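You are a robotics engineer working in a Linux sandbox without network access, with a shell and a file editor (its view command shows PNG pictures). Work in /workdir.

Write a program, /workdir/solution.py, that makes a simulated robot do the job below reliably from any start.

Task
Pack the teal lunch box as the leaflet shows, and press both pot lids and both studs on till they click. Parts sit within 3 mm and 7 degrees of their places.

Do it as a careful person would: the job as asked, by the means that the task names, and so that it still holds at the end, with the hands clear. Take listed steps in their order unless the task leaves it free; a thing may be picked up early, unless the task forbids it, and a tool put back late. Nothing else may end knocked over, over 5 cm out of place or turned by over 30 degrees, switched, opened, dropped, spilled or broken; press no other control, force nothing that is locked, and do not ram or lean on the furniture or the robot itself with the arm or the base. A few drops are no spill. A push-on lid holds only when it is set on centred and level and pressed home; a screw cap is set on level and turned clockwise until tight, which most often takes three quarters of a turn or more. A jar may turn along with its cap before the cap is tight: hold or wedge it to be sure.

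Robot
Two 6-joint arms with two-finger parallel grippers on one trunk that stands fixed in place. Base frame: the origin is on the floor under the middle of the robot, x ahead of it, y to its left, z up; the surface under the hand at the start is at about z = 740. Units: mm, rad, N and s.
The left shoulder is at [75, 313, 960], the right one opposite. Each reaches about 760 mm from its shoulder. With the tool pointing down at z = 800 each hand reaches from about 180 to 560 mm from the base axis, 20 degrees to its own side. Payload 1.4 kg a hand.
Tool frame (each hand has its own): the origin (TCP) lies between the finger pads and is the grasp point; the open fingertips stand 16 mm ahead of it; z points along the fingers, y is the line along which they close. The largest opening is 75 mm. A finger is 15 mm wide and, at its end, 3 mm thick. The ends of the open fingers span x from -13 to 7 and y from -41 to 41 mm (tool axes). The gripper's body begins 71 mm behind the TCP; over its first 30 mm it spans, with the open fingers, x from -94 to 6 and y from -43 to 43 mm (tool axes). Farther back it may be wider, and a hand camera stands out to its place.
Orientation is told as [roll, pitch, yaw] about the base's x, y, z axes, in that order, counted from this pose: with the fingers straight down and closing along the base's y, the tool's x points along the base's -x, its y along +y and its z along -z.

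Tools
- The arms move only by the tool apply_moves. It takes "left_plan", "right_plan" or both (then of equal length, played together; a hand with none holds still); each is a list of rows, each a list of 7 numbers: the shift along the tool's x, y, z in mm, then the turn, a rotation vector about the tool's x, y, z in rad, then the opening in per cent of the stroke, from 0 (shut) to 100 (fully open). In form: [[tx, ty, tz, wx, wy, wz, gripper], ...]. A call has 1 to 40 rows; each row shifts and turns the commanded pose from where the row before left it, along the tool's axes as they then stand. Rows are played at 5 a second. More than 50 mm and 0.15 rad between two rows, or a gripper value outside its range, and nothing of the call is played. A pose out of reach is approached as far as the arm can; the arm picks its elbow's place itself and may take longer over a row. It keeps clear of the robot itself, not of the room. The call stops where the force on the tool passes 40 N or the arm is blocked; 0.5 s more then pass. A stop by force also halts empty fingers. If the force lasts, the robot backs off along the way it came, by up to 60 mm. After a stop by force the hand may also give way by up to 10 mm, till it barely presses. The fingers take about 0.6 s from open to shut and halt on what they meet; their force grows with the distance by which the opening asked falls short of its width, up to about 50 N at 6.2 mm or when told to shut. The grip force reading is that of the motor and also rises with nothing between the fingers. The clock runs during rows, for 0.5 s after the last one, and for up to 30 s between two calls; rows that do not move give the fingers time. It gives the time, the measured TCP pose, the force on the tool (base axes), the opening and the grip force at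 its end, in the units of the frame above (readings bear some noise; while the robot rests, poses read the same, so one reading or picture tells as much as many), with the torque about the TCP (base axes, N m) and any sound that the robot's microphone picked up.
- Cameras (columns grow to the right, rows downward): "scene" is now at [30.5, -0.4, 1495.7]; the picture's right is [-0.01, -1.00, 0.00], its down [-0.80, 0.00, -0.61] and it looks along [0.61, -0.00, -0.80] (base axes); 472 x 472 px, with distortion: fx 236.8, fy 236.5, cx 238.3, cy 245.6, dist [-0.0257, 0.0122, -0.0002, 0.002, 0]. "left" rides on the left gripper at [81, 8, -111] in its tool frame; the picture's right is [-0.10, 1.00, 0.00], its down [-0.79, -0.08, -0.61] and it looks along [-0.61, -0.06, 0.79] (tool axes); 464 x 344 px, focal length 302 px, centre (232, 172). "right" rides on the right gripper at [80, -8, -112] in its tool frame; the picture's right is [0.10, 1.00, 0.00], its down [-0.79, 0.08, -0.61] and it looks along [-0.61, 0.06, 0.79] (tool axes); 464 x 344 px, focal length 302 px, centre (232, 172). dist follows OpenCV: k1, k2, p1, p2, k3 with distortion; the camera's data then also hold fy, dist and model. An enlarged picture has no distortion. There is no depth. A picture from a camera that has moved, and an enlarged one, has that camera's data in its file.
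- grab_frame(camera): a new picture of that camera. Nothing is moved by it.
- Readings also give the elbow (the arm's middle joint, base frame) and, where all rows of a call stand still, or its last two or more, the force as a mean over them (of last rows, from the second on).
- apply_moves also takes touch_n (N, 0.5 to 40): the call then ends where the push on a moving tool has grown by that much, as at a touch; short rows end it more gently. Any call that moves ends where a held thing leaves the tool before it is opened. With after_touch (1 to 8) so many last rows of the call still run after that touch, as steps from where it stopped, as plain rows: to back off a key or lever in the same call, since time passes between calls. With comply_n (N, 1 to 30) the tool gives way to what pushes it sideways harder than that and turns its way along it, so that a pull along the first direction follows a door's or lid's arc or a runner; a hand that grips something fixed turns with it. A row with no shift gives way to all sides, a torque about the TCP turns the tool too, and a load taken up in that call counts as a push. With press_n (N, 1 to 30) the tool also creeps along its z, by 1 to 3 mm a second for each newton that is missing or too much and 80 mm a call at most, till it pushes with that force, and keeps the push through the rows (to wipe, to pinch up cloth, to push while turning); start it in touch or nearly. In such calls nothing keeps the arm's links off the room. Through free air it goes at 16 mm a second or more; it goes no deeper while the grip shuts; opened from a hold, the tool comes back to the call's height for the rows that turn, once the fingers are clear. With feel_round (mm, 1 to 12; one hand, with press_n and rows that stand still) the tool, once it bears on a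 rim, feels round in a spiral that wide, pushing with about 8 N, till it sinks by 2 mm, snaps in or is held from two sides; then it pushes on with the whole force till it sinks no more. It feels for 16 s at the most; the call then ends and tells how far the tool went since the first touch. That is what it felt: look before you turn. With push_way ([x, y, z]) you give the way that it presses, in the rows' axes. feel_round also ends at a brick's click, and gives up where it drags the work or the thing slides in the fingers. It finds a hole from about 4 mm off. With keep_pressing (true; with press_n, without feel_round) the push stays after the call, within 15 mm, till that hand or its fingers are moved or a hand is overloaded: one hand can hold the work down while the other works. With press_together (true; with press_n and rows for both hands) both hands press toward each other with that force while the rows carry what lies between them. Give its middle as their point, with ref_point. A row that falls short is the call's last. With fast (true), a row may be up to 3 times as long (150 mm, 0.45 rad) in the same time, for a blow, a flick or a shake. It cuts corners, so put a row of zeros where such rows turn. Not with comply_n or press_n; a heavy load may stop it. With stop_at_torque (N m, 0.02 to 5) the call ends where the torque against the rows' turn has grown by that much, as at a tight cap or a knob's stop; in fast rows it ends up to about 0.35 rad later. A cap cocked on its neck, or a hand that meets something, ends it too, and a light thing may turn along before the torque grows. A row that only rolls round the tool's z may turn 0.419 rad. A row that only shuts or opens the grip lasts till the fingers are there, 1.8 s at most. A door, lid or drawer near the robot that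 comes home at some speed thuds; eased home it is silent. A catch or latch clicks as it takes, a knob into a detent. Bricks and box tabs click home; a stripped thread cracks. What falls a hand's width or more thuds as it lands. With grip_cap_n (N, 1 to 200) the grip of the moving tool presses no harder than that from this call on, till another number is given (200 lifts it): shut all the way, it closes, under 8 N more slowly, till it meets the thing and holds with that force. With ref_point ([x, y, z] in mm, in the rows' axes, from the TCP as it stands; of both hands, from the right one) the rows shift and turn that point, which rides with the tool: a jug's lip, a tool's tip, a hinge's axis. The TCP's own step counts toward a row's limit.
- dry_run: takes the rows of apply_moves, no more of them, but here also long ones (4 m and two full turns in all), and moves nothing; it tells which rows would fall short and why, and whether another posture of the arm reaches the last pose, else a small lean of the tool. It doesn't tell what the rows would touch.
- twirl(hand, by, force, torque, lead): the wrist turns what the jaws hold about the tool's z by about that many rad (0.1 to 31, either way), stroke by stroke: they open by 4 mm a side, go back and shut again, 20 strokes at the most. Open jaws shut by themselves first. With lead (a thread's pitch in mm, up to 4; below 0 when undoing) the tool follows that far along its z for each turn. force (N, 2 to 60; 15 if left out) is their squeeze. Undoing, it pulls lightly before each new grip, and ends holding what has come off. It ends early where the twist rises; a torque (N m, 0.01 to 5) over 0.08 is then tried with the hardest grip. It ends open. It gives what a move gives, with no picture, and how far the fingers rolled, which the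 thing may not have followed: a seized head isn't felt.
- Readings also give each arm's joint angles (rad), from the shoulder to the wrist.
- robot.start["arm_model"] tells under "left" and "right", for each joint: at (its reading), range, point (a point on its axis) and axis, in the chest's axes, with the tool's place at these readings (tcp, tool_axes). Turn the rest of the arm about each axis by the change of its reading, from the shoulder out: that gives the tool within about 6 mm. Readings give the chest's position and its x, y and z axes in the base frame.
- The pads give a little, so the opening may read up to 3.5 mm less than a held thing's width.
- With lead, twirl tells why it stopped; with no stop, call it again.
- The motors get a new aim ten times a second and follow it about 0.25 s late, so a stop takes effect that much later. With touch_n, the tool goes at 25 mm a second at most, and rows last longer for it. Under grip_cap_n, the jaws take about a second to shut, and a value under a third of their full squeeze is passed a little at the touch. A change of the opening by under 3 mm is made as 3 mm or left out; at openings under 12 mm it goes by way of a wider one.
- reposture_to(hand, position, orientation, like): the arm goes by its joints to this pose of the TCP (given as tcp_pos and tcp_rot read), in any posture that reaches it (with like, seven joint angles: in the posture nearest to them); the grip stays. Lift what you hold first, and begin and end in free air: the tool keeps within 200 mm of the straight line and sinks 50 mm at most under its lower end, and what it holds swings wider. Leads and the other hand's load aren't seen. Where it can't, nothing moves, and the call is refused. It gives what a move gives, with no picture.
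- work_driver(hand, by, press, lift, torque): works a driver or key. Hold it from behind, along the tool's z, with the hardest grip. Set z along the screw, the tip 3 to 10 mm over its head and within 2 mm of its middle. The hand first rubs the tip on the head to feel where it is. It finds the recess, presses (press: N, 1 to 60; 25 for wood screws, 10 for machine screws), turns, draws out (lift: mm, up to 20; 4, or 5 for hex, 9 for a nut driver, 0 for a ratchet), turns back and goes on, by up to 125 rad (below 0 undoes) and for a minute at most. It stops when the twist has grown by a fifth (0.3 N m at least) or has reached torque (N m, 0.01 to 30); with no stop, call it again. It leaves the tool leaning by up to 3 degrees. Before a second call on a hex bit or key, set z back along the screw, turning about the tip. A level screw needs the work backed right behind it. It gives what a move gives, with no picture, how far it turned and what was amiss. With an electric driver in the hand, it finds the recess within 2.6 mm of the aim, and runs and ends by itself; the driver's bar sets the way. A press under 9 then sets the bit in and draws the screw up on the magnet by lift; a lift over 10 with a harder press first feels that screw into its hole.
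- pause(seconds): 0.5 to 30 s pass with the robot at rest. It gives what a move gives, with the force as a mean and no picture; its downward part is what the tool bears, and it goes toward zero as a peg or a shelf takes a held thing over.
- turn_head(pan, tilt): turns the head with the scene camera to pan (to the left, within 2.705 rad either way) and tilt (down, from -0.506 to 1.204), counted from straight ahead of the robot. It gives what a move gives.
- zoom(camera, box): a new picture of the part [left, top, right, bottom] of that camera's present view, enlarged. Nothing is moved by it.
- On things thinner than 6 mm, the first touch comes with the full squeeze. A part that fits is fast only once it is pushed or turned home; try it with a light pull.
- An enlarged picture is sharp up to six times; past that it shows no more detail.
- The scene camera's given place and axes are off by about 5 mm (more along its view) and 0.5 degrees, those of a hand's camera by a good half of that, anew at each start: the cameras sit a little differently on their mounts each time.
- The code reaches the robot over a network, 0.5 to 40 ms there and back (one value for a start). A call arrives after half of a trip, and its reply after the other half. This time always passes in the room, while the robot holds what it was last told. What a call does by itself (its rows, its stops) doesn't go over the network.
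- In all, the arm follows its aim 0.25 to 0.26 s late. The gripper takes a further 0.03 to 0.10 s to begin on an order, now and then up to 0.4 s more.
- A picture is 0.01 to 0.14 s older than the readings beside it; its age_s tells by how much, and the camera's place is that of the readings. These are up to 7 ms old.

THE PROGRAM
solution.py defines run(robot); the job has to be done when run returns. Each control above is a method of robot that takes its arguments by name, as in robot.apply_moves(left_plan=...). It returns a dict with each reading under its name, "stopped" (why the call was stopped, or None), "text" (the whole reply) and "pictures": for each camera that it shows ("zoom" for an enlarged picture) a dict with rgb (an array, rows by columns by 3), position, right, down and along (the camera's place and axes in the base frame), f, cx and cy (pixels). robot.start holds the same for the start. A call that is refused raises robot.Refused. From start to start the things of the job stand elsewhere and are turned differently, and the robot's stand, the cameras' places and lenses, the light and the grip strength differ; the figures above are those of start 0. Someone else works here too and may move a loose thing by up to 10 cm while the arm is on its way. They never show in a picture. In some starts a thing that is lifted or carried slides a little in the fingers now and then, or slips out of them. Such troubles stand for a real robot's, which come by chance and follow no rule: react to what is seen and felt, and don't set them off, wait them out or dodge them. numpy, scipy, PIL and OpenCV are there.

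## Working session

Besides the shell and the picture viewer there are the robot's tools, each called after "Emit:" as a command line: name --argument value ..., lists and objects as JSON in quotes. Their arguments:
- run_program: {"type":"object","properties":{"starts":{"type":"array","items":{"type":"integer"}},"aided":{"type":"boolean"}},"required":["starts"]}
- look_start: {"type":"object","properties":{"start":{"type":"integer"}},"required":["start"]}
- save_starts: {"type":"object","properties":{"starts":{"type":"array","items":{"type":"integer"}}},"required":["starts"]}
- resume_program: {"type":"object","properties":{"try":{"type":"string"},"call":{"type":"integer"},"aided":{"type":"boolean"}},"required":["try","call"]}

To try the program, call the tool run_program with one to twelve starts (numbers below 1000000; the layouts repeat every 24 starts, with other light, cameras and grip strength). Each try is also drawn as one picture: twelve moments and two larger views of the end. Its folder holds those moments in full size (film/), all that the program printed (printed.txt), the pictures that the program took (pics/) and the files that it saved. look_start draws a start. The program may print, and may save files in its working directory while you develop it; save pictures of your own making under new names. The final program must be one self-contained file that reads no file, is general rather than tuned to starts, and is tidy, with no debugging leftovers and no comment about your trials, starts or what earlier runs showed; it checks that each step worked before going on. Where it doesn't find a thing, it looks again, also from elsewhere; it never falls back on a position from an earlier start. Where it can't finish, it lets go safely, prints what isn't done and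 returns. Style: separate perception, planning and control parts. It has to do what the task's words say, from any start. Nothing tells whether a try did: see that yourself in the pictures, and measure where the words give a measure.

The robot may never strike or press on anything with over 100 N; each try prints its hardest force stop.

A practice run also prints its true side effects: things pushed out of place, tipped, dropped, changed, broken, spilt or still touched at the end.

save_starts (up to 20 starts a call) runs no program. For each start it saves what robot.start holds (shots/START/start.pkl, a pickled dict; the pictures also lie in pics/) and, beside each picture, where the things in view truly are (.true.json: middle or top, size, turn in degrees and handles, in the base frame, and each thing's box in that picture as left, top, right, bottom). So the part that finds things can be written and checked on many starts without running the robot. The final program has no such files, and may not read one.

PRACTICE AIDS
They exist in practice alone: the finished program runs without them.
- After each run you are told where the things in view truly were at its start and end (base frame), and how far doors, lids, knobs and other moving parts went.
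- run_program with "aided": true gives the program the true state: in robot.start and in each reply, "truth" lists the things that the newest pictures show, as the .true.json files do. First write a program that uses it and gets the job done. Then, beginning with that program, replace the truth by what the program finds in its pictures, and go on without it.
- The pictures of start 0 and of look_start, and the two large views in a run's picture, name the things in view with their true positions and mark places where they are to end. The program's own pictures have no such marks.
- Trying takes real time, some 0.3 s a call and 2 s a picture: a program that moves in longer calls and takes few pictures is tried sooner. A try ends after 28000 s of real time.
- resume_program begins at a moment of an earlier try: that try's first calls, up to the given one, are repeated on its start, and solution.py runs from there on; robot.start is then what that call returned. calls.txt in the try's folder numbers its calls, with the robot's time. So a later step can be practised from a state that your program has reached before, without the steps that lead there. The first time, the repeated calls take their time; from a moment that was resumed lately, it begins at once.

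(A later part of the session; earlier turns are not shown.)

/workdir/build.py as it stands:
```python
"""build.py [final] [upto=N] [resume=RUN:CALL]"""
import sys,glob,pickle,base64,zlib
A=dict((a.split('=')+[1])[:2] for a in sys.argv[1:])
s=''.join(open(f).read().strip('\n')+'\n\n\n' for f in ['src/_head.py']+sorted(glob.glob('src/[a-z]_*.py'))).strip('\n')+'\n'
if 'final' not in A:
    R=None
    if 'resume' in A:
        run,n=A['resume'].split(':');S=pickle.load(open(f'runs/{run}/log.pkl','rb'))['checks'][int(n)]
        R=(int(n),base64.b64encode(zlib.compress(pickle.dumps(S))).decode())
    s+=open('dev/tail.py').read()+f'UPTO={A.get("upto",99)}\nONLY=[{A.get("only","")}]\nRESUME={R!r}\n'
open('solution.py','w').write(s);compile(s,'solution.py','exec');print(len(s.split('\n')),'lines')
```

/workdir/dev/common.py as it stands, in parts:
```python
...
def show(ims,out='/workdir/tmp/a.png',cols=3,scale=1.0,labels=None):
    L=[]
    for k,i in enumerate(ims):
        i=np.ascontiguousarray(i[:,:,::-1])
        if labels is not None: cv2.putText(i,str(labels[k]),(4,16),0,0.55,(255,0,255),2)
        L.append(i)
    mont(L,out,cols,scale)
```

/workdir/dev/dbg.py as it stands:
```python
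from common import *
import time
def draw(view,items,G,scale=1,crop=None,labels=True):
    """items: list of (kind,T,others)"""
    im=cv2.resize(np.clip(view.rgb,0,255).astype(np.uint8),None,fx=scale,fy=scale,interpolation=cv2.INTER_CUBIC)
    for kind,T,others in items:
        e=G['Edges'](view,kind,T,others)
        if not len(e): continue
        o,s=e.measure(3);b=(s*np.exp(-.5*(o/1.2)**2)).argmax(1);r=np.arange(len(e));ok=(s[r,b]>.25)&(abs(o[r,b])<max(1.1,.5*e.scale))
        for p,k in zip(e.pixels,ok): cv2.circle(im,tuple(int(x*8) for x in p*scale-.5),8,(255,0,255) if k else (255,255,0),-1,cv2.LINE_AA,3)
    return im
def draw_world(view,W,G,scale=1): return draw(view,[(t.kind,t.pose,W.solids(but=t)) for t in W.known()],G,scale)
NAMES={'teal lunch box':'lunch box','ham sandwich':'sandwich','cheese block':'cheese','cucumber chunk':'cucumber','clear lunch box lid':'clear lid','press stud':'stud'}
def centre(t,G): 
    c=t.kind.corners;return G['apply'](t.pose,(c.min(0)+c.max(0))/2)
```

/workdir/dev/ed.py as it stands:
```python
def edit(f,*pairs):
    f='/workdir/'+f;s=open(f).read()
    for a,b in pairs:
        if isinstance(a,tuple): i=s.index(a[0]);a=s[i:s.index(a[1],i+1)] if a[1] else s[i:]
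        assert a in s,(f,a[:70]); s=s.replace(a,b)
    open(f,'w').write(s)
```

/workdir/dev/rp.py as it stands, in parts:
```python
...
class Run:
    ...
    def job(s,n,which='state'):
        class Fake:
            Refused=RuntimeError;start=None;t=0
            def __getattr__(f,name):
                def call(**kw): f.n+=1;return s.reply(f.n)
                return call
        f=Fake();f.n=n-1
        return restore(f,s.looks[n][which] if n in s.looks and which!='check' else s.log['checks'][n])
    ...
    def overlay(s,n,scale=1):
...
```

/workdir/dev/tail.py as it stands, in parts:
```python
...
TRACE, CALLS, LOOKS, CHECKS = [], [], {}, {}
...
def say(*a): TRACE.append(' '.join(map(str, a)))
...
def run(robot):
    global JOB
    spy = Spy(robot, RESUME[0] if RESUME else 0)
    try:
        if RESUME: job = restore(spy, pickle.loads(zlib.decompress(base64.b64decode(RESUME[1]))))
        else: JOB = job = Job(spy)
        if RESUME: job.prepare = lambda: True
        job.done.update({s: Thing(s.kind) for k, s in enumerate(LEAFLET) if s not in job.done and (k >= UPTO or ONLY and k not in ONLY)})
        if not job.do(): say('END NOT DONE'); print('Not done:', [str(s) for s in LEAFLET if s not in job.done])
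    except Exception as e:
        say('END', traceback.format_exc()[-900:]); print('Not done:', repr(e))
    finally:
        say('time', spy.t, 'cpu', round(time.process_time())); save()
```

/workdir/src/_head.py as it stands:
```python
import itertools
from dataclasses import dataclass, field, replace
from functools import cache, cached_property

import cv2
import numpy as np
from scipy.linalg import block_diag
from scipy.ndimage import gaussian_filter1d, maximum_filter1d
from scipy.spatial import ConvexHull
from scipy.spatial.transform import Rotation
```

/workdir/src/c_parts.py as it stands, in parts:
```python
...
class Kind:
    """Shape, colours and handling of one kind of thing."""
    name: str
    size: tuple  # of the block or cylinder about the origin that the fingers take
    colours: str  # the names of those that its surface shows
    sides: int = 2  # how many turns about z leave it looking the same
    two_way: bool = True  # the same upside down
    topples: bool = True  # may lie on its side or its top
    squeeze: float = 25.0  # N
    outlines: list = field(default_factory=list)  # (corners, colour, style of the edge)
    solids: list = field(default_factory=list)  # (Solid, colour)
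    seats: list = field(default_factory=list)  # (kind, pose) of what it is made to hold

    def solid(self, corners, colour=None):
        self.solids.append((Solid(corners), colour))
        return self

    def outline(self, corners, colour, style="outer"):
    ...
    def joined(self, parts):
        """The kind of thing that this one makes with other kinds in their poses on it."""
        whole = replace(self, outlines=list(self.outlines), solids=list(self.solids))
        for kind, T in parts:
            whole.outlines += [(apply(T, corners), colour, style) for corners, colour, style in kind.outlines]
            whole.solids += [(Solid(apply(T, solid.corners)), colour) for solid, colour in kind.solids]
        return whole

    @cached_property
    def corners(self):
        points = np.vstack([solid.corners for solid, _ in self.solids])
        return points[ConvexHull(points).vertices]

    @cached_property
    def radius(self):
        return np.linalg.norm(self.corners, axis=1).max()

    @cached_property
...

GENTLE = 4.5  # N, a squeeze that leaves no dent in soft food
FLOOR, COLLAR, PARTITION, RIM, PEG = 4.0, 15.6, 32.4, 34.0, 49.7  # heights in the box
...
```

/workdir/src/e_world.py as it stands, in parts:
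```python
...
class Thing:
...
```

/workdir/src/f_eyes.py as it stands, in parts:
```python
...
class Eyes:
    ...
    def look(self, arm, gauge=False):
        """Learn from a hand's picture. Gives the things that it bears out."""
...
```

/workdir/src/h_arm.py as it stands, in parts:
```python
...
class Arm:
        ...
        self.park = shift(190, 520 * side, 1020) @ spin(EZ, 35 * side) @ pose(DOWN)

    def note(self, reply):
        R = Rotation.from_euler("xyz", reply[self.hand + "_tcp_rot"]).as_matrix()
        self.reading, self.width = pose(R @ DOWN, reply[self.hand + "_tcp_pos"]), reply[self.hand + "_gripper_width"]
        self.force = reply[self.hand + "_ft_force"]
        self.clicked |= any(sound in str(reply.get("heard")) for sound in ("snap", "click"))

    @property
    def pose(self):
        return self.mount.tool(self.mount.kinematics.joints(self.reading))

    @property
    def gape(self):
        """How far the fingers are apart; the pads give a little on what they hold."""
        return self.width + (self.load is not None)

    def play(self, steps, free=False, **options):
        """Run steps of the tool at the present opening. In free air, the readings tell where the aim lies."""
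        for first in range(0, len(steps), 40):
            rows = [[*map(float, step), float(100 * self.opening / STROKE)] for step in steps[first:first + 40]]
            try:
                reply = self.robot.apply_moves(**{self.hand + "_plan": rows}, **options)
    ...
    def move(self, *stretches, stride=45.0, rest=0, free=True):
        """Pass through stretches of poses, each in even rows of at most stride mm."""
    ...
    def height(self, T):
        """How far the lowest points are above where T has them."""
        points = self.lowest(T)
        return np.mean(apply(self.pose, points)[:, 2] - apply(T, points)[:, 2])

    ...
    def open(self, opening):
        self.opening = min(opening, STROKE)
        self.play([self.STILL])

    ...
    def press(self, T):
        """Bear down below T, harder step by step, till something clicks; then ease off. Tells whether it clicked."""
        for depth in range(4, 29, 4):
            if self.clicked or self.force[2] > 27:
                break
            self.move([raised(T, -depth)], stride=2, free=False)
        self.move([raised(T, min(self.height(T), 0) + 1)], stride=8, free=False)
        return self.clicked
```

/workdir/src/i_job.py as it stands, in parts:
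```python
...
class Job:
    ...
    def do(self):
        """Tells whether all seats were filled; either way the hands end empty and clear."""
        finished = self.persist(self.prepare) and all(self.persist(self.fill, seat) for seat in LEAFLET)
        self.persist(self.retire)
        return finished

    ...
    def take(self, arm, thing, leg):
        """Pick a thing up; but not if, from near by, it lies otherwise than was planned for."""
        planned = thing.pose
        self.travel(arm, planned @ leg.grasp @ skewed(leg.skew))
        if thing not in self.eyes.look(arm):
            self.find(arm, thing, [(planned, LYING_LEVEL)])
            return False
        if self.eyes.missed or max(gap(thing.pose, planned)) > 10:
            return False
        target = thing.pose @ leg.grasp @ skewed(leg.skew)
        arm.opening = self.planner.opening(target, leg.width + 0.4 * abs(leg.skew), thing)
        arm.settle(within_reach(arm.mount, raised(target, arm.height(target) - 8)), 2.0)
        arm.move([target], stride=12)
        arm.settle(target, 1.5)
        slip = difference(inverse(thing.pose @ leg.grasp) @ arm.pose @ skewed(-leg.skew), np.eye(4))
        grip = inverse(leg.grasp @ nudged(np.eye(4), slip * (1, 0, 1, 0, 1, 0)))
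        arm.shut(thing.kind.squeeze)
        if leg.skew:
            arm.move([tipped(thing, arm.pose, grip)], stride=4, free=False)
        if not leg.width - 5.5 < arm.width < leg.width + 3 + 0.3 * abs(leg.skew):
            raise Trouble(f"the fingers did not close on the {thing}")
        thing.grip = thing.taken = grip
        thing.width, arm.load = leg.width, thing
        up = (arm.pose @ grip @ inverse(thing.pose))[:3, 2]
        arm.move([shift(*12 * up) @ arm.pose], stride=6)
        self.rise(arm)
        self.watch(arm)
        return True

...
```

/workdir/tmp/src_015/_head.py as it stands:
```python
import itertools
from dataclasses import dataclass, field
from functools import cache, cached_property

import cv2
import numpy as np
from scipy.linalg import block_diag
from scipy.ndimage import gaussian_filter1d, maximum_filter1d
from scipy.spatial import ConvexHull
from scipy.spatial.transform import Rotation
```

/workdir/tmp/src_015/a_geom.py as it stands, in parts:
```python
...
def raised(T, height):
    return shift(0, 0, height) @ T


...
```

```bash
cd /workdir && python3 - <<'E'
exec(open('dev/ed.py').read())
edit('src/h_arm.py',
(('''        for depth in range(4, 29, 4):''',None),'''        with contextlib.suppress(Trouble):  # a stop by force ends the push
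            for depth in range(4, 33, 4):
                if not self.clicked and self.force[2] < 30:
                    self.move([raised(T, -depth)], stride=2, free=False)
        self.move([raised(T, max(self.height(T), 0) + 0.5)], stride=8, free=False)
        return self.clicked
'''))
edit('src/_head.py',('import itertools','import contextlib\nimport itertools'))
E
python3 build.py; cd dev; export OMP_NUM_THREADS=1 OPENBLAS_NUM_THREADS=1; python3 - <<'E'
from rp import *
R=Run('015_start1')
# assembly test on old looks
for n in (88,91,104):
    j=R.job(n); t0=time.time()
    j.eyes.look(j.arms['right']); print(n,round(time.time()-t0,2),TRACE[-1][:200])
show([R.overlay(n) for n in (88,104)],cols=2)
E
```

```text
2095 lines
88 0.17   look#88 r held[True [ 0.5 -0.1  0.7  0.   0.7 -0.6]] cam0.9/0.2 lunbox:65 lidboa:38n13
91 0.17   look#91 r held[True [ 0.1 -0.   0.2 -1.  -2.2  0.6]] cam0.5/0.2 lunbox:69 lidboa:78d5
104 0.15   look#104 r cam0.3/0.1 lunbox:67 redpotlid:90 lidboa:86
```

View /workdir/tmp/a.png

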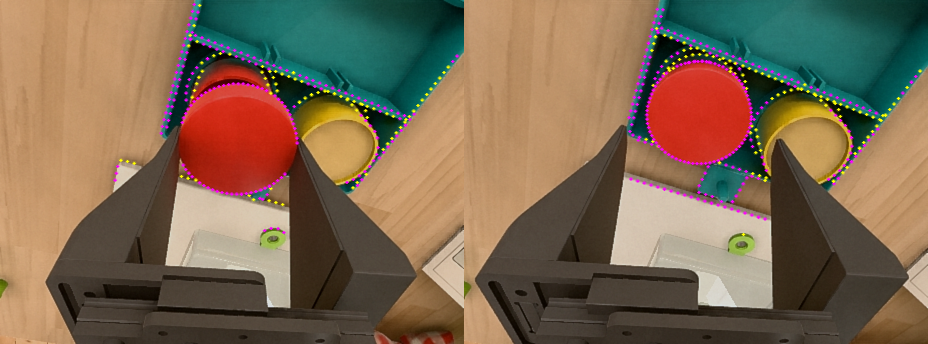

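Emit:
run_program --starts '[0,1]'

```text
start 0: the program ran to its end; ended at 339 s after 355 calls; force stops 0; side effects: none; picture: runs/016_start0/film.png
truly, at the start (base frame, mm): teal lunch box middle [513.0, 111.0, 765.0], turned -93.0 degrees; ice pack middle [618.0, 487.0, 775.0], turned -90.0 degrees; divider middle [546.0, 315.0, 775.0], turned -90.0 degrees; divider middle [581.0, 315.0, 775.0], turned -90.0 degrees; divider middle [616.0, 315.0, 775.0], turned -90.0 degrees; ham sandwich middle [531.0, 603.0, 769.0], turned 77.0 degrees; ham sandwich middle [368.0, 158.0, 763.0], turned -69.0 degrees; cheese block middle [685.0, 529.0, 762.0], turned 81.0 degrees; flapjack middle [458.0, 307.0, 771.0], turned -90.0 degrees; cucumber chunk middle [341.0, 349.0, 762.0], turned 36.0 degrees; red pot middle [542.0, 475.0, 771.0], turned -90.0 degrees; yellow pot middle [542.0, 393.0, 771.0], turned -90.0 degrees; clear lunch box lid middle [566.0, -203.0, 778.0], turned -90.0 degrees; red pot lid middle [452.0, -88.0, 756.0], turned -90.0 degrees; yellow pot lid middle [323.0, 53.0, 746.0], turned -1.0 degrees; press stud middle [373.0, -265.0, 750.0], turned -69.0 degrees
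truly, at the end (base frame, mm): teal lunch box middle [513.0, 111.0, 765.0], turned -93.0 degrees; ice pack middle [515.0, 144.0, 769.0], turned 176.0 degrees; divider middle [517.0, 186.0, 769.0], turned -93.0 degrees; divider middle [537.0, 101.0, 769.0], turned -93.0 degrees; divider middle [489.0, 104.0, 769.0], turned -94.0 degrees; ham sandwich middle [531.0, 603.0, 769.0], turned 76.0 degrees; ham sandwich middle [368.0, 157.0, 763.0], turned -67.0 degrees; cheese block middle [685.0, 529.0, 762.0], turned 81.0 degrees; flapjack middle [452.0, 307.0, 771.0], turned -91.0 degrees; cucumber chunk middle [341.0, 349.0, 762.0], turned 36.0 degrees; red pot middle [540.0, 473.0, 771.0], turned -91.0 degrees; yellow pot middle [538.0, 391.0, 771.0], turned -91.0 degrees; clear lunch box lid middle [566.0, -203.0, 778.0], turned -90.0 degrees; red pot lid middle [452.0, -88.0, 756.0], turned -90.0 degrees; yellow pot lid middle [323.0, 53.0, 746.0], turned -1.0 degrees; press stud middle [373.0, -265.0, 750.0], turned -69.0 degrees
Trying again: the fingers did not close on the sandwich
Trying again: the fingers did not close on the sandwich
Trying again: the fingers did not close on the sandwich
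Trying again: the fingers did not close on the sandwich
Trying again: the fingers did not close on the sandwich
Trying again: the fingers did not close on the sandwich
Trying again: the fingers did not close on the sandwich
Trying again: the fingers did not close on the sandwich
Trying again: the fingers did not close on the sandwich
Trying again: the fingers did not close on the sandwich
Not done: ['sandwich', 'sandwich', 'cheese', 'cucumber', 'flapjack', 'red pot', 'yellow pot', 'red pot lid', 'yellow pot lid', 'clear lid', 'stud', 'stud']

start 1: the program ran to its end; ended at 279 s after 323 calls; force stops 0; side effects: none; picture: runs/016_start1/film.png
truly, at the start (base frame, mm): teal lunch box middle [515.0, 12.0, 765.0], turned -90.0 degrees; ice pack middle [573.0, 510.0, 765.0], turned 177.0 degrees; divider middle [552.0, 207.0, 775.0], turned -91.0 degrees; divider middle [587.0, 206.0, 775.0], turned -91.0 degrees; divider middle [622.0, 206.0, 775.0], turned -91.0 degrees; ham sandwich middle [281.0, 267.0, 763.0], turned 76.0 degrees; ham sandwich middle [301.0, 401.0, 763.0], turned 162.0 degrees; cheese block middle [484.0, 377.0, 772.0], turned 55.0 degrees; flapjack middle [463.0, 200.0, 771.0], turned -91.0 degrees; cucumber chunk middle [359.0, 166.0, 762.0], turned -130.0 degrees; red pot middle [568.0, 366.0, 771.0], turned -128.0 degrees; yellow pot middle [549.0, 285.0, 771.0], turned -91.0 degrees; clear lunch box lid middle [566.0, -303.0, 778.0], turned -90.0 degrees; red pot lid middle [452.0, -188.0, 756.0], turned -90.0 degrees; yellow pot lid middle [311.0, 50.0, 746.0], turned 41.0 degrees; press stud middle [308.0, -371.0, 750.0], turned -134.0 degrees
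truly, at the end (base frame, mm): teal lunch box middle [515.0, 12.0, 765.0], turned -90.0 degrees; ice pack middle [515.0, 44.0, 769.0], turned 180.0 degrees; divider middle [515.0, 86.0, 769.0], turned -90.0 degrees; divider middle [539.0, 2.0, 769.0], turned -90.0 degrees; divider middle [491.0, 2.0, 769.0], turned -90.0 degrees; ham sandwich middle [281.0, 267.0, 763.0], turned 76.0 degrees; ham sandwich middle [305.0, 402.0, 763.0], turned 160.0 degrees; cheese block middle [484.0, 377.0, 772.0], turned 55.0 degrees; flapjack middle [463.0, 200.0, 771.0], turned -91.0 degrees; cucumber chunk middle [359.0, 166.0, 762.0], turned -130.0 degrees; red pot middle [568.0, 366.0, 771.0], turned -128.0 degrees; yellow pot middle [549.0, 285.0, 771.0], turned -91.0 degrees; clear lunch box lid middle [566.0, -303.0, 778.0], turned -90.0 degrees; red pot lid middle [452.0, -188.0, 756.0], turned -90.0 degrees; yellow pot lid middle [311.0, 50.0, 746.0], turned 41.0 degrees; press stud middle [308.0, -371.0, 750.0], turned -134.0 degrees
Trying again: the fingers did not close on the sandwich
Trying again: the fingers did not close on the sandwich
Trying again: the fingers did not close on the sandwich
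Trying again: the fingers did not close on the sandwich
Trying again: the fingers did not close on the sandwich
Trying again: the fingers did not close on the sandwich
Trying again: the fingers did not close on the sandwich
Trying again: the fingers did not close on the sandwich
Trying again: the fingers did not close on the sandwich
Trying again: the fingers did not close on the sandwich
Not done: ['sandwich', 'sandwich', 'cheese', 'cucumber', 'flapjack', 'red pot', 'yellow pot', 'red pot lid', 'yellow pot lid', 'clear lid', 'stud', 'stud']
```

```bash
cd /workdir && grep -n "grip_cap\|take\|sits" runs/016_start0/trace.txt | cut -c1-160 | head -40; grep "grip_cap" runs/016_start1/trace.txt | cut -c1-160 | tail -5; python3 - <<'E'
import pickle
L=pickle.load(open('runs/016_start0/log.pkl','rb'))
C=L['calls']
for i,c in enumerate(C):
    if c['kw'].get('grip_cap_n')==4.5:
        for d in C[i-1:i+3]: print(d['n'],d['call'],d.get('time'),d.get('left_gripper_width'),d.get('left_grasp_force'),d.get('right_gripper_width'),d.get('right_grasp_force'))
        print()
        if c['n']>200: break
E
```

```text
13:  take div1 left at [544. 314. 775.] w61 lean12 skew0 cost1.0 
15:   #41 57.4s {'grip_cap_n': 25.0} w 59.5 g 24.1 F [0.7, -0.1, 0.2]  
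21:  sits True [-0.1  0.1 -0.   0.2  0.1  0.2]
23:  take div2 left at [582. 316. 775.] w61 lean21 skew0 cost1.1 
25:   #69 81.5s {'grip_cap_n': 25.0} w 59.5 g 23.9 F [1.7, 0.2, 2.4]  
32:  sits True [-0.4  0.7  0.1 -1.8  0.   0.1]
34:  take div0 left at [617. 314. 774.] w61 lean27 skew0 cost1.4 
37:   #111 119.3s {'grip_cap_n': 25.0} w 59.8 g 21.3 F [-5.7, 0.3, 0.4]  
43:  sits True [-0.5  0.8  0.  -1.5  0.   0. ]
45:  take icepac left at [620. 489. 775.] w15 lean37 skew16 cost7.6 
47:   #138 145.2s {'grip_cap_n': 40.0} w 18.3 g 38.6 F [2.2, -1.1, 5.7]  
54:  sits True [-0.3  0.6  0.1 -0.   0.1 -0.1]
56:  take san0 left at [366. 158. 763.] w52 lean15 skew0 cost2.3 
59:   #169 176.6s {'grip_cap_n': 4.5} w 46.8 g 2.7 F [0.6, 0.2, 1.0]  
64:  take san0 left at [366. 158. 763.] w52 lean15 skew0 cost2.1 
67:   #190 195.0s {'grip_cap_n': 4.5} w 45.0 g 6.9 F [-0.3, 0.1, 0.4]  
72:  take san0 left at [367. 158. 763.] w52 lean15 skew0 cost2.1 
74:   #210 212.2s {'grip_cap_n': 4.5} w 44.0 g 9.2 F [-1.2, -0.1, 0.3]  
79:  take san0 left at [367. 158. 763.] w52 lean15 skew0 cost2.1 
81:   #231 230.0s {'grip_cap_n': 4.5} w 46.2 g 3.0 F [0.4, -0.5, 2.5]  
86:  take san0 left at [366. 158. 763.] w52 lean15 skew0 cost2.1 
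88:   #253 248.5s {'grip_cap_n': 4.5} w 47.7 g 7.0 F [-0.4, 1.0, -0.3]  
93:  take san0 left at [366. 158. 763.] w52 lean15 skew0 cost2.1 
95:   #272 264.8s {'grip_cap_n': 4.5} w 46.2 g 3.1 F [0.7, -0.7, 0.9]  
100:  take san0 left at [366. 157. 763.] w52 lean15 skew0 cost2.1 
103:   #294 283.1s {'grip_cap_n': 4.5} w 46.8 g 2.4 F [0.1, -0.4, 2.2]  
108:  take san0 left at [367. 158. 763.] w52 lean15 skew0 cost2.1 
110:   #313 299.8s {'grip_cap_n': 4.5} w 45.3 g 3.3 F [-0.1, 0.2, -0.1]  
115:  take san0 left at [367. 158. 763.] w52 lean15 skew0 cost2.1 
117:   #332 316.1s {'grip_cap_n': 4.5} w 48.7 g 2.0 F [-1.8, 1.7, 0.0]  
122:  take san0 left at [368. 157. 763.] w52 lean15 skew0 cost2.1 
124:   #353 333.9s {'grip_cap_n': 4.5} w 48.4 g 1.4 F [1.0, -0.1, 0.0]  
   #245 222.3s {'grip_cap_n': 4.5} w 48.5 g 1.4 F [0.5, 0.6, 1.7]  
   #264 235.8s {'grip_cap_n': 4.5} w 44.7 g 6.1 F [1.4, -0.2, -0.7]  
   #283 248.9s {'grip_cap_n': 4.5} w 47.2 g 7.9 F [-0.6, -0.6, -0.5]  
   #302 262.4s {'grip_cap_n': 4.5} w 46.2 g 3.2 F [0.1, -0.4, -0.1]  
   #321 275.9s {'grip_cap_n': 4.5} w 46.2 g 2.5 F [0.2, -1.0, 0.3]  
168 apply_moves 174.3 75.0 0.0 75.0 0.0
169 apply_moves 176.6 46.8 2.7 75.0 0.0
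170 apply_moves 177.3 43.4 4.2 75.0 0.0
171 apply_moves 178.3 53.6 0.0 75.0 0.0

189 apply_moves 192.3 74.4 0.0 75.0 0.1
190 apply_moves 195.0 45.0 6.9 75.0 0.0
191 apply_moves 195.7 44.0 4.2 75.0 0.1
192 apply_moves 196.6 54.2 0.0 75.0 0.0

209 apply_moves 209.5 75.0 0.1 75.0 0.0
210 apply_moves 212.2 44.0 9.2 75.0 0.1
211 apply_moves 213.0 43.1 5.0 75.0 0.0
212 apply_moves 213.9 53.3 0.1 75.0 0.1
```

```bash
cd /workdir && tail -1 runs/016_start0/trace.txt; python3 - <<'E'
import pickle
L=pickle.load(open('runs/016_start0/log.pkl','rb'))
C=L['calls'];t=0;o=[]
for c in C:
    if c['n']>165: break
    rows=len(c['kw'].get('left_plan') or c['kw'].get('right_plan') or [])
    if 'time' in c:
        if c['n']<66: o.append(f"{c['n']}{c['call'][0]}r{rows}+{c['time']-t-(rows*.2+.5 if rows else 0):.1f}")
        t=c['time']
print(' '.join(o))
D=[c for c in C if c['n']<=165];R=sum(len(c['kw'].get('left_plan') or c['kw'].get('right_plan') or []) for c in D);n=sum(c['call']=='apply_moves' for c in D)
print('rows',R*.2,'tails',n*.5,'total',t,'pics',sum(bool(c['pictures']) for c in D))
E
ls -la --time-style=full-iso runs/016_start0 runs/016_start1 | cut -c30-
```

```text
time 338.6 cpu 31
1tr0+1.1 2ar15+0.1 12ar20+11.2 14ar7+0.3 16ar14+0.3 18ar21+0.2 19ar14+0.1 21ar11+0.4 23ar27+0.4 25ar17+0.4 35ar14+0.9 37ar1+0.3 38ar3+0.0 39ar1+0.0 40ar1+-0.0 41ar1+0.8 42ar1+0.1 43ar2+-0.0 44ar2+-0.0 46ar6+0.3 48ar1+0.4 49ar2+-0.0 51ar1+0.3 52ar2+0.1 53ar2+0.0 54ar2+-0.0 55ar2+0.1 56ar2+0.0 57ar2+-0.0 58ar2+0.0 59ar1+0.3 60ar2+0.0 61ar1+0.5 63ar6+0.3 65ar1+0.2
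rows 83.4 tails 59.5 total 172.2 pics 45


4096 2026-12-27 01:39:21.358062213 +0000 .
4096 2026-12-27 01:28:03.094029787 +0000 ..
7646 1970-01-01 00:00:00.000000000 +0000 calls.txt
4096 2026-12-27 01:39:21.222062206 +0000 film
3012 1970-01-01 00:00:00.000000000 +0000 film.png
5698 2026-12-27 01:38:47.034060572 +0000 log.pkl
2288 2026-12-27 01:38:31.841595090 +0000 pics
 716 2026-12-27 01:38:46.954060568 +0000 printed.txt
5553 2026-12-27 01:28:00.195872146 +0000 solution.py
8559 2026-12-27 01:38:46.960812559 +0000 trace.txt



4096 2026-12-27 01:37:47.678057734 +0000 .
4096 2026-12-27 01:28:03.094029787 +0000 ..
6874 1970-01-01 00:00:00.000000000 +0000 calls.txt
4096 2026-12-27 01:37:47.562057729 +0000 film
0098 1970-01-01 00:00:00.000000000 +0000 film.png
3555 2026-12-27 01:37:24.722056637 +0000 log.pkl
2288 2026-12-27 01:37:12.220729216 +0000 pics
 716 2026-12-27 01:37:24.666056634 +0000 printed.txt
5553 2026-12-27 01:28:03.101256335 +0000 solution.py
8088 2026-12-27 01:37:24.669869207 +0000 trace.txt
```

```bash
cd /workdir && python3 - <<'E'
exec(open('dev/ed.py').read())
edit('src/c_parts.py',
('''    squeeze: float = 25.0  # N
''','''    squeeze: float = 25.0  # N
'''),
('''    @cached_property
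    def radius(self):''','''    @property
    def give(self):
        """By how much the fingers' opening may fall short of its width."""
        return 15.0 if self.squeeze == GENTLE else 5.5

    @cached_property
    def radius(self):'''),
('GENTLE = 4.5','GENTLE = 3.5'))
edit('src/i_job.py',('leg.width - 5.5 < arm.width','leg.width - thing.kind.give < arm.width'))
edit('dev/tail.py',("        if not job.do(): say","""        old = job.persist; job.ATTEMPTS = 5; failed = []
        def persist(step, *a):
            r = old(step, *a)
            if not r and a and len(failed) < 3: say('GIVE UP', a[0]); failed.append(a[0]); print('GAVE UP', a[0]); old(job.retire); job.done[a[0]] = Thing(a[0].kind, packed=a[0].pose); return True
            return r
        job.persist = persist
        if not job.do(): say"""))
E
python3 build.py
```

```text
2106 lines
```

Emit:
run_program --starts '[3,1]'

```text
start 3: the program ran to its end; ended at 884 s after 901 calls; force stops 0; side effects: lunch lid is still touched; picture: runs/017_start3/film.png
truly, at the start (base frame, mm): teal lunch box middle [455.0, -44.0, 765.0], turned -91.0 degrees; ice pack middle [568.0, 337.0, 775.0], turned -90.0 degrees; divider middle [496.0, 165.0, 775.0], turned -90.0 degrees; divider middle [531.0, 165.0, 775.0], turned -90.0 degrees; divider middle [566.0, 165.0, 775.0], turned -90.0 degrees; ham sandwich middle [635.0, 247.0, 763.0], turned -102.0 degrees; ham sandwich middle [336.0, 176.0, 768.0], turned 75.0 degrees; cheese block middle [328.0, 258.0, 762.0], turned -109.0 degrees; flapjack middle [408.0, 157.0, 771.0], turned -90.0 degrees; cucumber chunk middle [631.0, 421.0, 762.0], turned -75.0 degrees; red pot middle [464.0, 459.0, 765.0], turned 125.0 degrees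; yellow pot middle [492.0, 243.0, 771.0], turned -90.0 degrees; clear lunch box lid middle [519.0, -355.0, 778.0], turned -89.0 degrees; red pot lid middle [403.0, -242.0, 756.0], turned -89.0 degrees; yellow pot lid middle [369.0, -346.0, 756.0], turned -69.0 degrees; press stud middle [307.0, -183.0, 750.0], turned -132.0 degrees
truly, at the end (base frame, mm): teal lunch box middle [455.0, -46.0, 765.0], turned -90.0 degrees; ice pack middle [455.0, -14.0, 769.0], turned 180.0 degrees; divider middle [456.0, 29.0, 769.0], turned -90.0 degrees; divider middle [431.0, -56.0, 769.0], turned -90.0 degrees; divider middle [479.0, -55.0, 769.0], turned -90.0 degrees; ham sandwich middle [258.0, 91.0, 763.0], turned 97.0 degrees; ham sandwich middle [210.0, -20.0, 765.0], turned -138.0 degrees; cheese block middle [408.0, -54.0, 766.0], turned -90.0 degrees; flapjack middle [503.0, -55.0, 765.0], turned -91.0 degrees; cucumber chunk middle [297.0, -88.0, 762.0], turned -5.0 degrees; red pot middle [420.0, -120.0, 765.0], turned -38.0 degrees; yellow pot middle [490.0, -120.0, 765.0], turned 154.0 degrees; clear lunch box lid middle [191.0, -503.0, 988.0], turned 145.0 degrees; red pot lid middle [420.0, -120.0, 783.0], turned -87.0 degrees; yellow pot lid middle [490.0, -120.0, 783.0], turned 2.0 degrees; press stud middle [307.0, -183.0, 750.0], turned -132.0 degrees
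Trying again: the sandwich is not where it should be
Trying again: the sandwich is not where it should be
GAVE UP sandwich
Trying again: the right arm does not reach there
GAVE UP sandwich
Trying again: the right arm does not reach there
Trying again: the right arm does not reach there
Trying again: the right arm was stopped: stopped in row 20 (right hand): the held thing left the tool; the commanded pose is now the measured one
Trying again: the cucumber is not where it should be
Trying again: the cucumber is not where it should be
Trying again: the cucumber is not where it should be
Trying again: the cucumber is not where it should be
Trying again: the cucumber is not where it should be
GAVE UP cucumber
Trying again: the lunch box is not where it should be
Trying again: the lunch box is not where it should be
Trying again: the lunch box is not where it should be
Trying again: the lunch box is not where it should be
Trying again: the lunch box is not where it should be
Trying again: there is no place to set the clear lid down
Trying again: there is no place to set the clear lid down
Trying again: there is no place to set the clear lid down
Trying again: there is no place to set the clear lid down
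Trying again: there is no place to set the clear lid down
Not done: ['clear lid', 'stud', 'stud']

start 1: the program ran to its end; ended at 302 s after 358 calls; force stops 0; side effects: lunch base is still touched; lunch ice is still touched; picture: runs/017_start1/film.png
truly, at the start (base frame, mm): teal lunch box middle [515.0, 12.0, 765.0], turned -90.0 degrees; ice pack middle [573.0, 510.0, 765.0], turned 177.0 degrees; divider middle [552.0, 207.0, 775.0], turned -91.0 degrees; divider middle [587.0, 206.0, 775.0], turned -91.0 degrees; divider middle [622.0, 206.0, 775.0], turned -91.0 degrees; ham sandwich middle [281.0, 267.0, 763.0], turned 76.0 degrees; ham sandwich middle [301.0, 401.0, 763.0], turned 162.0 degrees; cheese block middle [484.0, 377.0, 772.0], turned 55.0 degrees; flapjack middle [463.0, 200.0, 771.0], turned -91.0 degrees; cucumber chunk middle [359.0, 166.0, 762.0], turned -130.0 degrees; red pot middle [568.0, 366.0, 771.0], turned -128.0 degrees; yellow pot middle [549.0, 285.0, 771.0], turned -91.0 degrees; clear lunch box lid middle [566.0, -303.0, 778.0], turned -90.0 degrees; red pot lid middle [452.0, -188.0, 756.0], turned -90.0 degrees; yellow pot lid middle [311.0, 50.0, 746.0], turned 41.0 degrees; press stud middle [308.0, -371.0, 750.0], turned -134.0 degrees
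truly, at the end (base frame, mm): teal lunch box middle [200.0, 436.0, 1002.0], turned -54.0 degrees; ice pack middle [183.0, 463.0, 1007.0], turned -143.0 degrees; divider middle [157.0, 497.0, 1009.0], turned -54.0 degrees; divider middle [226.0, 442.0, 1000.0], turned -54.0 degrees; divider middle [188.0, 415.0, 1011.0], turned -54.0 degrees; ham sandwich middle [281.0, 267.0, 763.0], turned 76.0 degrees; ham sandwich middle [182.0, 514.0, 1003.0], turned 28.0 degrees; cheese block middle [484.0, 377.0, 772.0], turned 55.0 degrees; flapjack middle [463.0, 200.0, 771.0], turned -91.0 degrees; cucumber chunk middle [359.0, 166.0, 762.0], turned -130.0 degrees; red pot middle [568.0, 366.0, 771.0], turned -128.0 degrees; yellow pot middle [549.0, 285.0, 771.0], turned -91.0 degrees; clear lunch box lid middle [566.0, -303.0, 778.0], turned -90.0 degrees; red pot lid middle [452.0, -188.0, 756.0], turned -90.0 degrees; yellow pot lid middle [311.0, 50.0, 746.0], turned 41.0 degrees; press stud middle [308.0, -371.0, 750.0], turned -134.0 degrees
Trying again: the lunch box is not found
Trying again: the lunch box is not found
Trying again: the lunch box is not found
GAVE UP sandwich
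Trying again: the lunch box is not found
Trying again: the lunch box is not found
Trying again: the lunch box is not found
Trying again: the lunch box is not found
Trying again: the lunch box is not found
GAVE UP sandwich
Trying again: the lunch box is not found
Trying again: the lunch box is not found
Trying again: the lunch box is not found
Trying again: the lunch box is not found
Trying again: the lunch box is not found
GAVE UP cheese
Trying again: the lunch box is not found
Trying again: the lunch box is not found
Trying again: the lunch box is not found
Trying again: the lunch box is not found
Trying again: the lunch box is not found
Not done: ['cucumber', 'flapjack', 'red pot', 'yellow pot', 'red pot lid', 'yellow pot lid', 'clear lid', 'stud', 'stud']
```

```bash
cd /workdir && awk '/== 4 /{p=1} p' runs/017_start1/trace.txt | cut -c1-260 | head -24; echo; awk '/== 4 /{p=1} p' runs/017_start3/trace.txt | grep -v "survey#\|lost: \[\]" | cut -c1-220 | head -120
```

```text
== 4 sandwich @143 t=146.4
  take san0 left at [306. 398. 763.] w52 lean22 skew0 cost2.2 
  look#145 l cam2.1/0.2 fooboa:64 san0:78 che:36n25
   #148 154.8s {'grip_cap_n': 3.5} w 48.5 g 1.1 F [0.0, 0.4, -0.5]  
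  look#152 l held[True [-0.6 -2.9  1.3 -0.8 -1.  -0.2]] cam0.0/0.1 fooboa:64
  stopover [330. -85. 763.]
  look#154 l held[True [ 0.8  0.1 -1.  -0.   0.7  0.2]] cam1.7/0.3 lunbox:77 yelpotlid:81 lidboa:47n23 redpotlid:88
  look#160 l cam0.6/0.0 lunbox:80d2 san0:84d3 yelpotlid:61 lidboa:72 redpotlid:89
== 4 sandwich @160 t=166.8
  take san0 left at [329. -81. 763.] w52 lean22 skew0 cost2.2 
  look#162 l cam0.1/0.2 san0:84 lidboa:85 redpotlid:95
   #166 176.6s {'grip_cap_n': 3.5} w 44.1 g 4.2 F [-0.4, 0.2, 1.2]  
  look#170 l held[True [-0.1  0.1 -0.2 -0.3  0.4 -0. ]] cam0.3/0.1 lidboa:86 redpotlid:89
  look#172 l held[True [-7.4 -0.5 24.1 -1.   9.  -0.6]] cam1.6/0.2 lunbox:74d2 fooboa:38n55
  look#176 l held[True [-0.1 -0.2 -0.2 -0.3 -0.4  0. ]] cam0.3/0.0 lunbox:61 fooboa:43n70
   place 13>13.0(15.9,-1.6)F3 -> False
  look#179 l held[True [ -7.6  -0.2 -23.1   1.5  -8.3   0.6]] cam0.3/0.1 lunbox:65 fooboa:33n71
   settle x4 miss 2.1/1.5
   place 2>2.3(-2.1,1.6)F2 1>0.8(-2.5,1.5)F2 1>0.3(-2.7,1.8)F1 -0>-2.3(-2.7,1.2)F1 0>-1.1(-2.7,1.5)F-1
   settle x4 miss 3.4/1.3 -> True
  look#192 l cam0.2/0.0 lunbox:9n279 fooboa:33n79 fla:60 san0:21n28
   search [('san0', None)]
  look#194 l cam0.0/0.0 lunbox:2n310 fooboa:33n65
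   search [('san0', None)]

== 4 sandwich @176 t=182.9
  take san0 left at [332. 176. 769.] w52 lean19 skew0 cost2.2 
  look#178 l cam2.5/0.2 lunbox:80 fooboa:63 san0:79 fla:84
   #181 191.7s {'grip_cap_n': 3.5} w 48.4 g 0.7 F [-0.3, 0.2, 1.7]  
  look#185 l held[True [-6.7 -0.4 19.8 -2.   6.9 -1. ]] cam1.6/0.2 lunbox:69 fooboa:84 che:88 fla:83
  look#187 l held[True [ 1.6  0.2  3.6 -0.2 -1.   0.1]] cam0.8/0.2 lunbox:78 fooboa:66 lidboa:83
  look#190 l held[True [ 0.2  0.  -1.7 -0.  -1.2  0.1]] cam0.7/0.1 lunbox:77 fooboa:54 lidboa:79
   place 3>6.7(11.3,-3.8)F2 -> False
  look#194 l held[False [0. 0. 0. 0. 0. 0.]] cam0.2/0.1 lunbox:63d2 fooboa:61
  TROUBLE the sandwich is not where it should be
  look#196 l held[False [0. 0. 0. 0. 0. 0.]] cam0.5/0.1 lunbox:68 fooboa:63 lidboa:80
  stopover [270.   3. 763.]
  look#198 l held[True [ -2.3   0.5 -18.1  -1.1   7.2  -1.1]] cam0.7/0.2 lunbox:77
  look#204 l cam0.4/0.1 lunbox:79d2 san0:24n138
   search [('san0', array([268.,  -4., 767.]))]
== 4 sandwich @217 t=224.9
  take san1 left at [631. 245. 763.] w52 lean30 skew0 cost2.3 
  look#219 l cam0.7/0.1 fooboa:87 san1:87
   #222 235.0s {'grip_cap_n': 3.5} w 46.8 g 1.9 F [5.4, -0.6, 1.5]  
  look#226 l held[True [-0.9 -0.1 -1.8  0.4  0.9  0.2]] cam0.2/0.1 fooboa:88
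  look#228 l held[True [-0.  -0.   0.1  0.   0.1 -0.1]] cam1.4/0.4 lunbox:69 fooboa:56
  look#231 l held[True [-0.6 -3.4  0.9 -0.9 -0.3 -0.6]] cam0.3/0.1 lunbox:62 fooboa:42n60
   place 2>4.5(1.5,-0.3)F2 2>3.1(1.4,-0.6)F1 1>2.5(1.0,-0.5)F-1 1>0.9(-0.4,0.1)F-1
   settle x3 miss 0.5/1.3 -> True
  look#241 l cam0.5/0.1 lunbox:69d2 fooboa:36n58 san1:68d3
  sits False [-1.5 -3.1  0.3 -0.1  0.  -1. ]
== 4 sandwich @241 t=252.4
  take san1 left at [483.  31. 767.] w52 lean15 skew0 cost4.1 
  look#243 l cam1.0/0.3 lunbox:67 fooboa:34n67 san1:92d2
   #246 259.5s {'grip_cap_n': 3.5} w 47.2 g 1.9 F [-2.1, 1.2, 2.3]  
  look#250 l held[True [-7.6 -0.  22.3 -3.   6.1 -1.4]] cam0.2/0.2 lunbox:70 fooboa:56 (1.1s)
  look#252 l held[True [-0.3  0.   1.2  0.1  0.4  0. ]] cam0.3/0.2 lunbox:73 fooboa:73 lidboa:83
  look#256 l held[True [ 0.3 -0.1 -1.3 -0.1 -0.5 -0. ]] cam0.4/0.1 lunbox:72 fooboa:63 lidboa:77
   settle x4 miss 2.0/1.5
   place 3>8.2(15.4,-4.1)F3 -> False
  look#263 l held[False [0. 0. 0. 0. 0. 0.]] cam0.1/0.0 lunbox:66 fooboa:65
  TROUBLE the sandwich is not where it should be
  look#265 l held[True [ -1.1  -0.3 -20.7   1.7   3.1   0.8]] cam0.3/0.1 lunbox:68 fooboa:74 lidboa:82
== 4 sandwich @278 t=282.2
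  look#280 l held[True [-4.1  0.  10.5  0.2 -5.8  0.1]] cam0.8/0.2 lunbox:67 san0:61
   settle x3 miss 1.7/2.0
  look#285 l held[True [ 0.2 -0.2 -0.1  0.5  0.1 -0. ]] cam0.5/0.1 lunbox:74 san0:56
   place 2>7.8(3.0,-8.0)F4 -> False
  look#290 l held[True [-0.1  0.2  0.1 -0.4  0.  -0.3]] cam0.3/0.1 lunbox:71 san0:62
   settle x4 miss 0.8/1.5
   place 2>6.9(2.3,-6.9)F4 -> False
  look#297 l held[True [-0.  -0.3 -0.2  0.7 -0.1  0.1]] cam0.2/0.0 lunbox:72 san0:59
   settle x3 miss 1.3/1.5
   place 3>8.0(4.2,-7.0)F3 -> False
  stopover [270. 115. 763.]
  look#304 l held[True [-0.6  0.2  1.8 -0.4  0.4 -0.2]] cam1.3/0.3 lunbox:60 fooboa:86 fla:86 san0:91
  look#310 l cam0.3/0.1 lunbox:58 fooboa:86 san1:21n138 fla:86 san0:82
   search [('san1', array([270., 117., 767.]))]
== 4 sandwich @310 t=316.9
  take san0 right at [268.  -4. 767.] w52 lean53 skew0 cost6.7 VIA
  look#313 r cam3.1/0.7 lunbox:75 san0:83 san1:53 fooboa:24n33
   #316 334.3s {'grip_cap_n': 3.5} w 46.0 g 3.1 F [-0.7, -0.6, 0.4]  
  look#320 r held[True [-5.2  2.3  2.6  1.1 -0.2  0.8]] cam1.9/0.4 lunbox:66 fooboa:7n22
  stopover [ 260. -274.  763.]
  look#322 r held[True [-0.1  0.1  0.5 -0.  -0.9 -0.3]] cam11.5/1.7 lidboa:87 stu1:89 redpotlid:79
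  look#328 r cam0.9/0.2 lidboa:90 san0:96 stu1:91 redpotlid:87
GIVE UP sandwich
== 5 sandwich @329 t=352.7
  take san0 right at [ 259. -274.  763.] w52 lean7 skew0 cost1.9 
  look#331 r cam0.8/0.3 lidboa:88d3 san0:77 redpotlid:90 yelpotlid:93
   #334 360.8s {'grip_cap_n': 3.5} w 46.8 g 2.8 F [0.7, 0.1, 1.0]  
  look#338 r held[True [ 1.2  0.   0.5 -0.   0.5 -0.2]] cam0.3/0.1 lidboa:82d2 redpotlid:81 yelpotlid:95
  look#340 r held[True [ 0.  -0.6 -0.2 -1.2 -0.3 -0.4]] cam0.8/0.1 lunbox:72 fooboa:52 fla:42n18 san1:71
  look#343 r held[True [-3.  -0.8  3.5 -1.6 -3.7 -0.7]] cam1.0/0.1 lunbox:63 fooboa:50 fla:84 san1:70
   place 2>3.7(0.4,1.3)F0 2>3.2(0.5,1.1)F0 1>1.1(0.3,1.1)F0 -> True
  look#352 r cam0.8/0.1 lunbox:68 san0:47n85 fooboa:67d6 fla:85 san1:78
  sits False [ 3.2 -2.2  2.8 -0.8 -6.8 -0.6]
== 5 sandwich @352 t=381.2
  take san0 right at [413.  27. 770.] w52 lean8 skew0 cost4.5 
  look#354 r cam0.6/0.0 lunbox:75 san0:81 fooboa:62 fla:84 san1:79
   #357 387.8s {'grip_cap_n': 3.5} w 45.6 g 10.4 F [-6.2, -6.0, 1.3]  
  look#361 r held[True [-14.9   2.1  16.7  -3.5 -28.6  -0.4]] cam0.3/0.1 lunbox:63 fooboa:59 fla:52 san1:74
  stopover [270. -15. 763.]
  look#363 r held[True [0.  0.  0.1 0.5 0.4 0.1]] cam0.8/0.3 san1:75 fooboa:71 stu1:84
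  look#369 r cam0.4/0.0 san0:2n69 san1:72
   search [('san0', array([235., -29., 764.]))]
== 5 sandwich @369 t=400.0
  take san0 right at [235. -29. 764.] w52 lean7 skew-8 cost3.9 
  look#371 r cam0.6/0.3 san0:76 san1:86
   #374 408.9s {'grip_cap_n': 3.5} w 49.2 g 11.5 F [-0.9, -1.5, 0.8]  
  look#379 r held[True [-19.1   0.1  29.2   3.  -31.9  -0.9]] cam0.1/0.1 san1:82
  stopover [270. -15. 763.]
  look#381 r held[True [-1.2  1.5  2.  -0.8 -1.5 -0.8]] cam0.6/0.3 lunbox:69
  look#387 r cam0.4/0.1 lunbox:72 san0:0n66
   search [('san0', array([205., -21., 766.]))]
== 5 sandwich @387 t=424.1
  take san1 right at [271. 117. 767.] w52 lean52 skew0 cost6.4 VIA
  look#389 r cam1.4/0.1 san1:81 fooboa:80d4 fla:79 che:86
   #392 437.3s {'grip_cap_n': 3.5} w 44.4 g 5.7 F [-0.1, -2.0, 3.0]  
  look#396 r held[True [-2.7 -1.   1.1 -5.6 -0.6 -5.4]] cam0.2/0.1 fooboa:81d2 fla:76 che:84
  stopover [ 260. -276.  763.]
  look#398 r held[True [ 1.1 -1.  -0.5  0.1 -1.1  2.6]] cam0.5/0.1 lidboa:84 yelpotlid:87 redpotlid:88 stu1:70
  look#404 r cam0.7/0.0 lidboa:85 san1:96 redpotlid:89 stu1:90
== 5 sandwich @404 t=452.9
  take san1 right at [ 261. -275.  763.] w52 lean7 skew0 cost2.0 
  look#406 r cam0.8/0.3 lidboa:85d3 san1:76 redpotlid:92 yelpotlid:92
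   #409 460.0s {'grip_cap_n': 3.5} w 46.8 g 2.0 F [-0.4, 1.2, 1.0]  
  look#413 r held[True [ 0.6 -0.1 -0.4  0.6  0.3  0.1]] cam0.2/0.1 lidboa:79d2 redpotlid:83 yelpotlid:94
  look#415 r held[True [-0.1 -0.2  0.1 -0.1 -0.1 -0.1]] cam1.5/0.4 lunbox:68 fooboa:61d5 fla:81d2 yelpot:80d3
  look#418 r held[True [-14.3   1.4  16.8  -0.3 -25.1   0. ]] cam0.4/0.0 lunbox:64 fooboa:62 fla:87 yelpot:81
  TROUBLE the right arm does not reach there
GIVE UP sandwich
  stopover [270.  95. 763.]
  TROUBLE the right arm does not reach there
  TROUBLE the right arm does not reach there
  look#425 r held[True [-0.9  0.3  1.4 -0.6 -3.9 -0.3]] cam1.6/0.2 lunbox:77d3 fooboa:72d3 lidboa:58d4 fla:82
  stopover [270.  93. 763.]
   #438 486.7s {} w 15.2 g 0.0 F [-3.3, -3.9, 0.3] STOP stopped in row 20 (right hand): the held thing left the tool; the commanded pose is now the measured one 
  TROUBLE the right arm was stopped: stopped in row 20 (right hand): the held thing left the tool; the commanded pose is now the measured one
   search [('san1', array([253.,  91., 763.]))]
== 6 cheese @452 t=492.7
  take che left at [324. 258. 762.] w48 lean15 skew0 cost1.7 
  look#454 l cam0.3/0.1 fooboa:79 che:96 fla:83 yelpot:74
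   #457 504.4s {'grip_cap_n': 3.5} w 47.6 g 6.8 F [0.2, 0.2, 1.2]  
  look#461 l held[True [ 0.2  0.1 -0.3 -0.1  1.  -0. ]] cam0.2/0.0 fooboa:83
```

```bash
cd /workdir/dev && export OMP_NUM_THREADS=1 OPENBLAS_NUM_THREADS=1 && python3 - <<'E'
from rp import *
R=Run('017_start3');Q=Run('017_start1')
show([R.overlay(185),R.overlay(231),R.overlay(241),Q.overlay(170),Q.overlay(172),Q.overlay(192)],cols=3,labels=[185,231,241,170,172,192])
E
```

```text
(no output)
```

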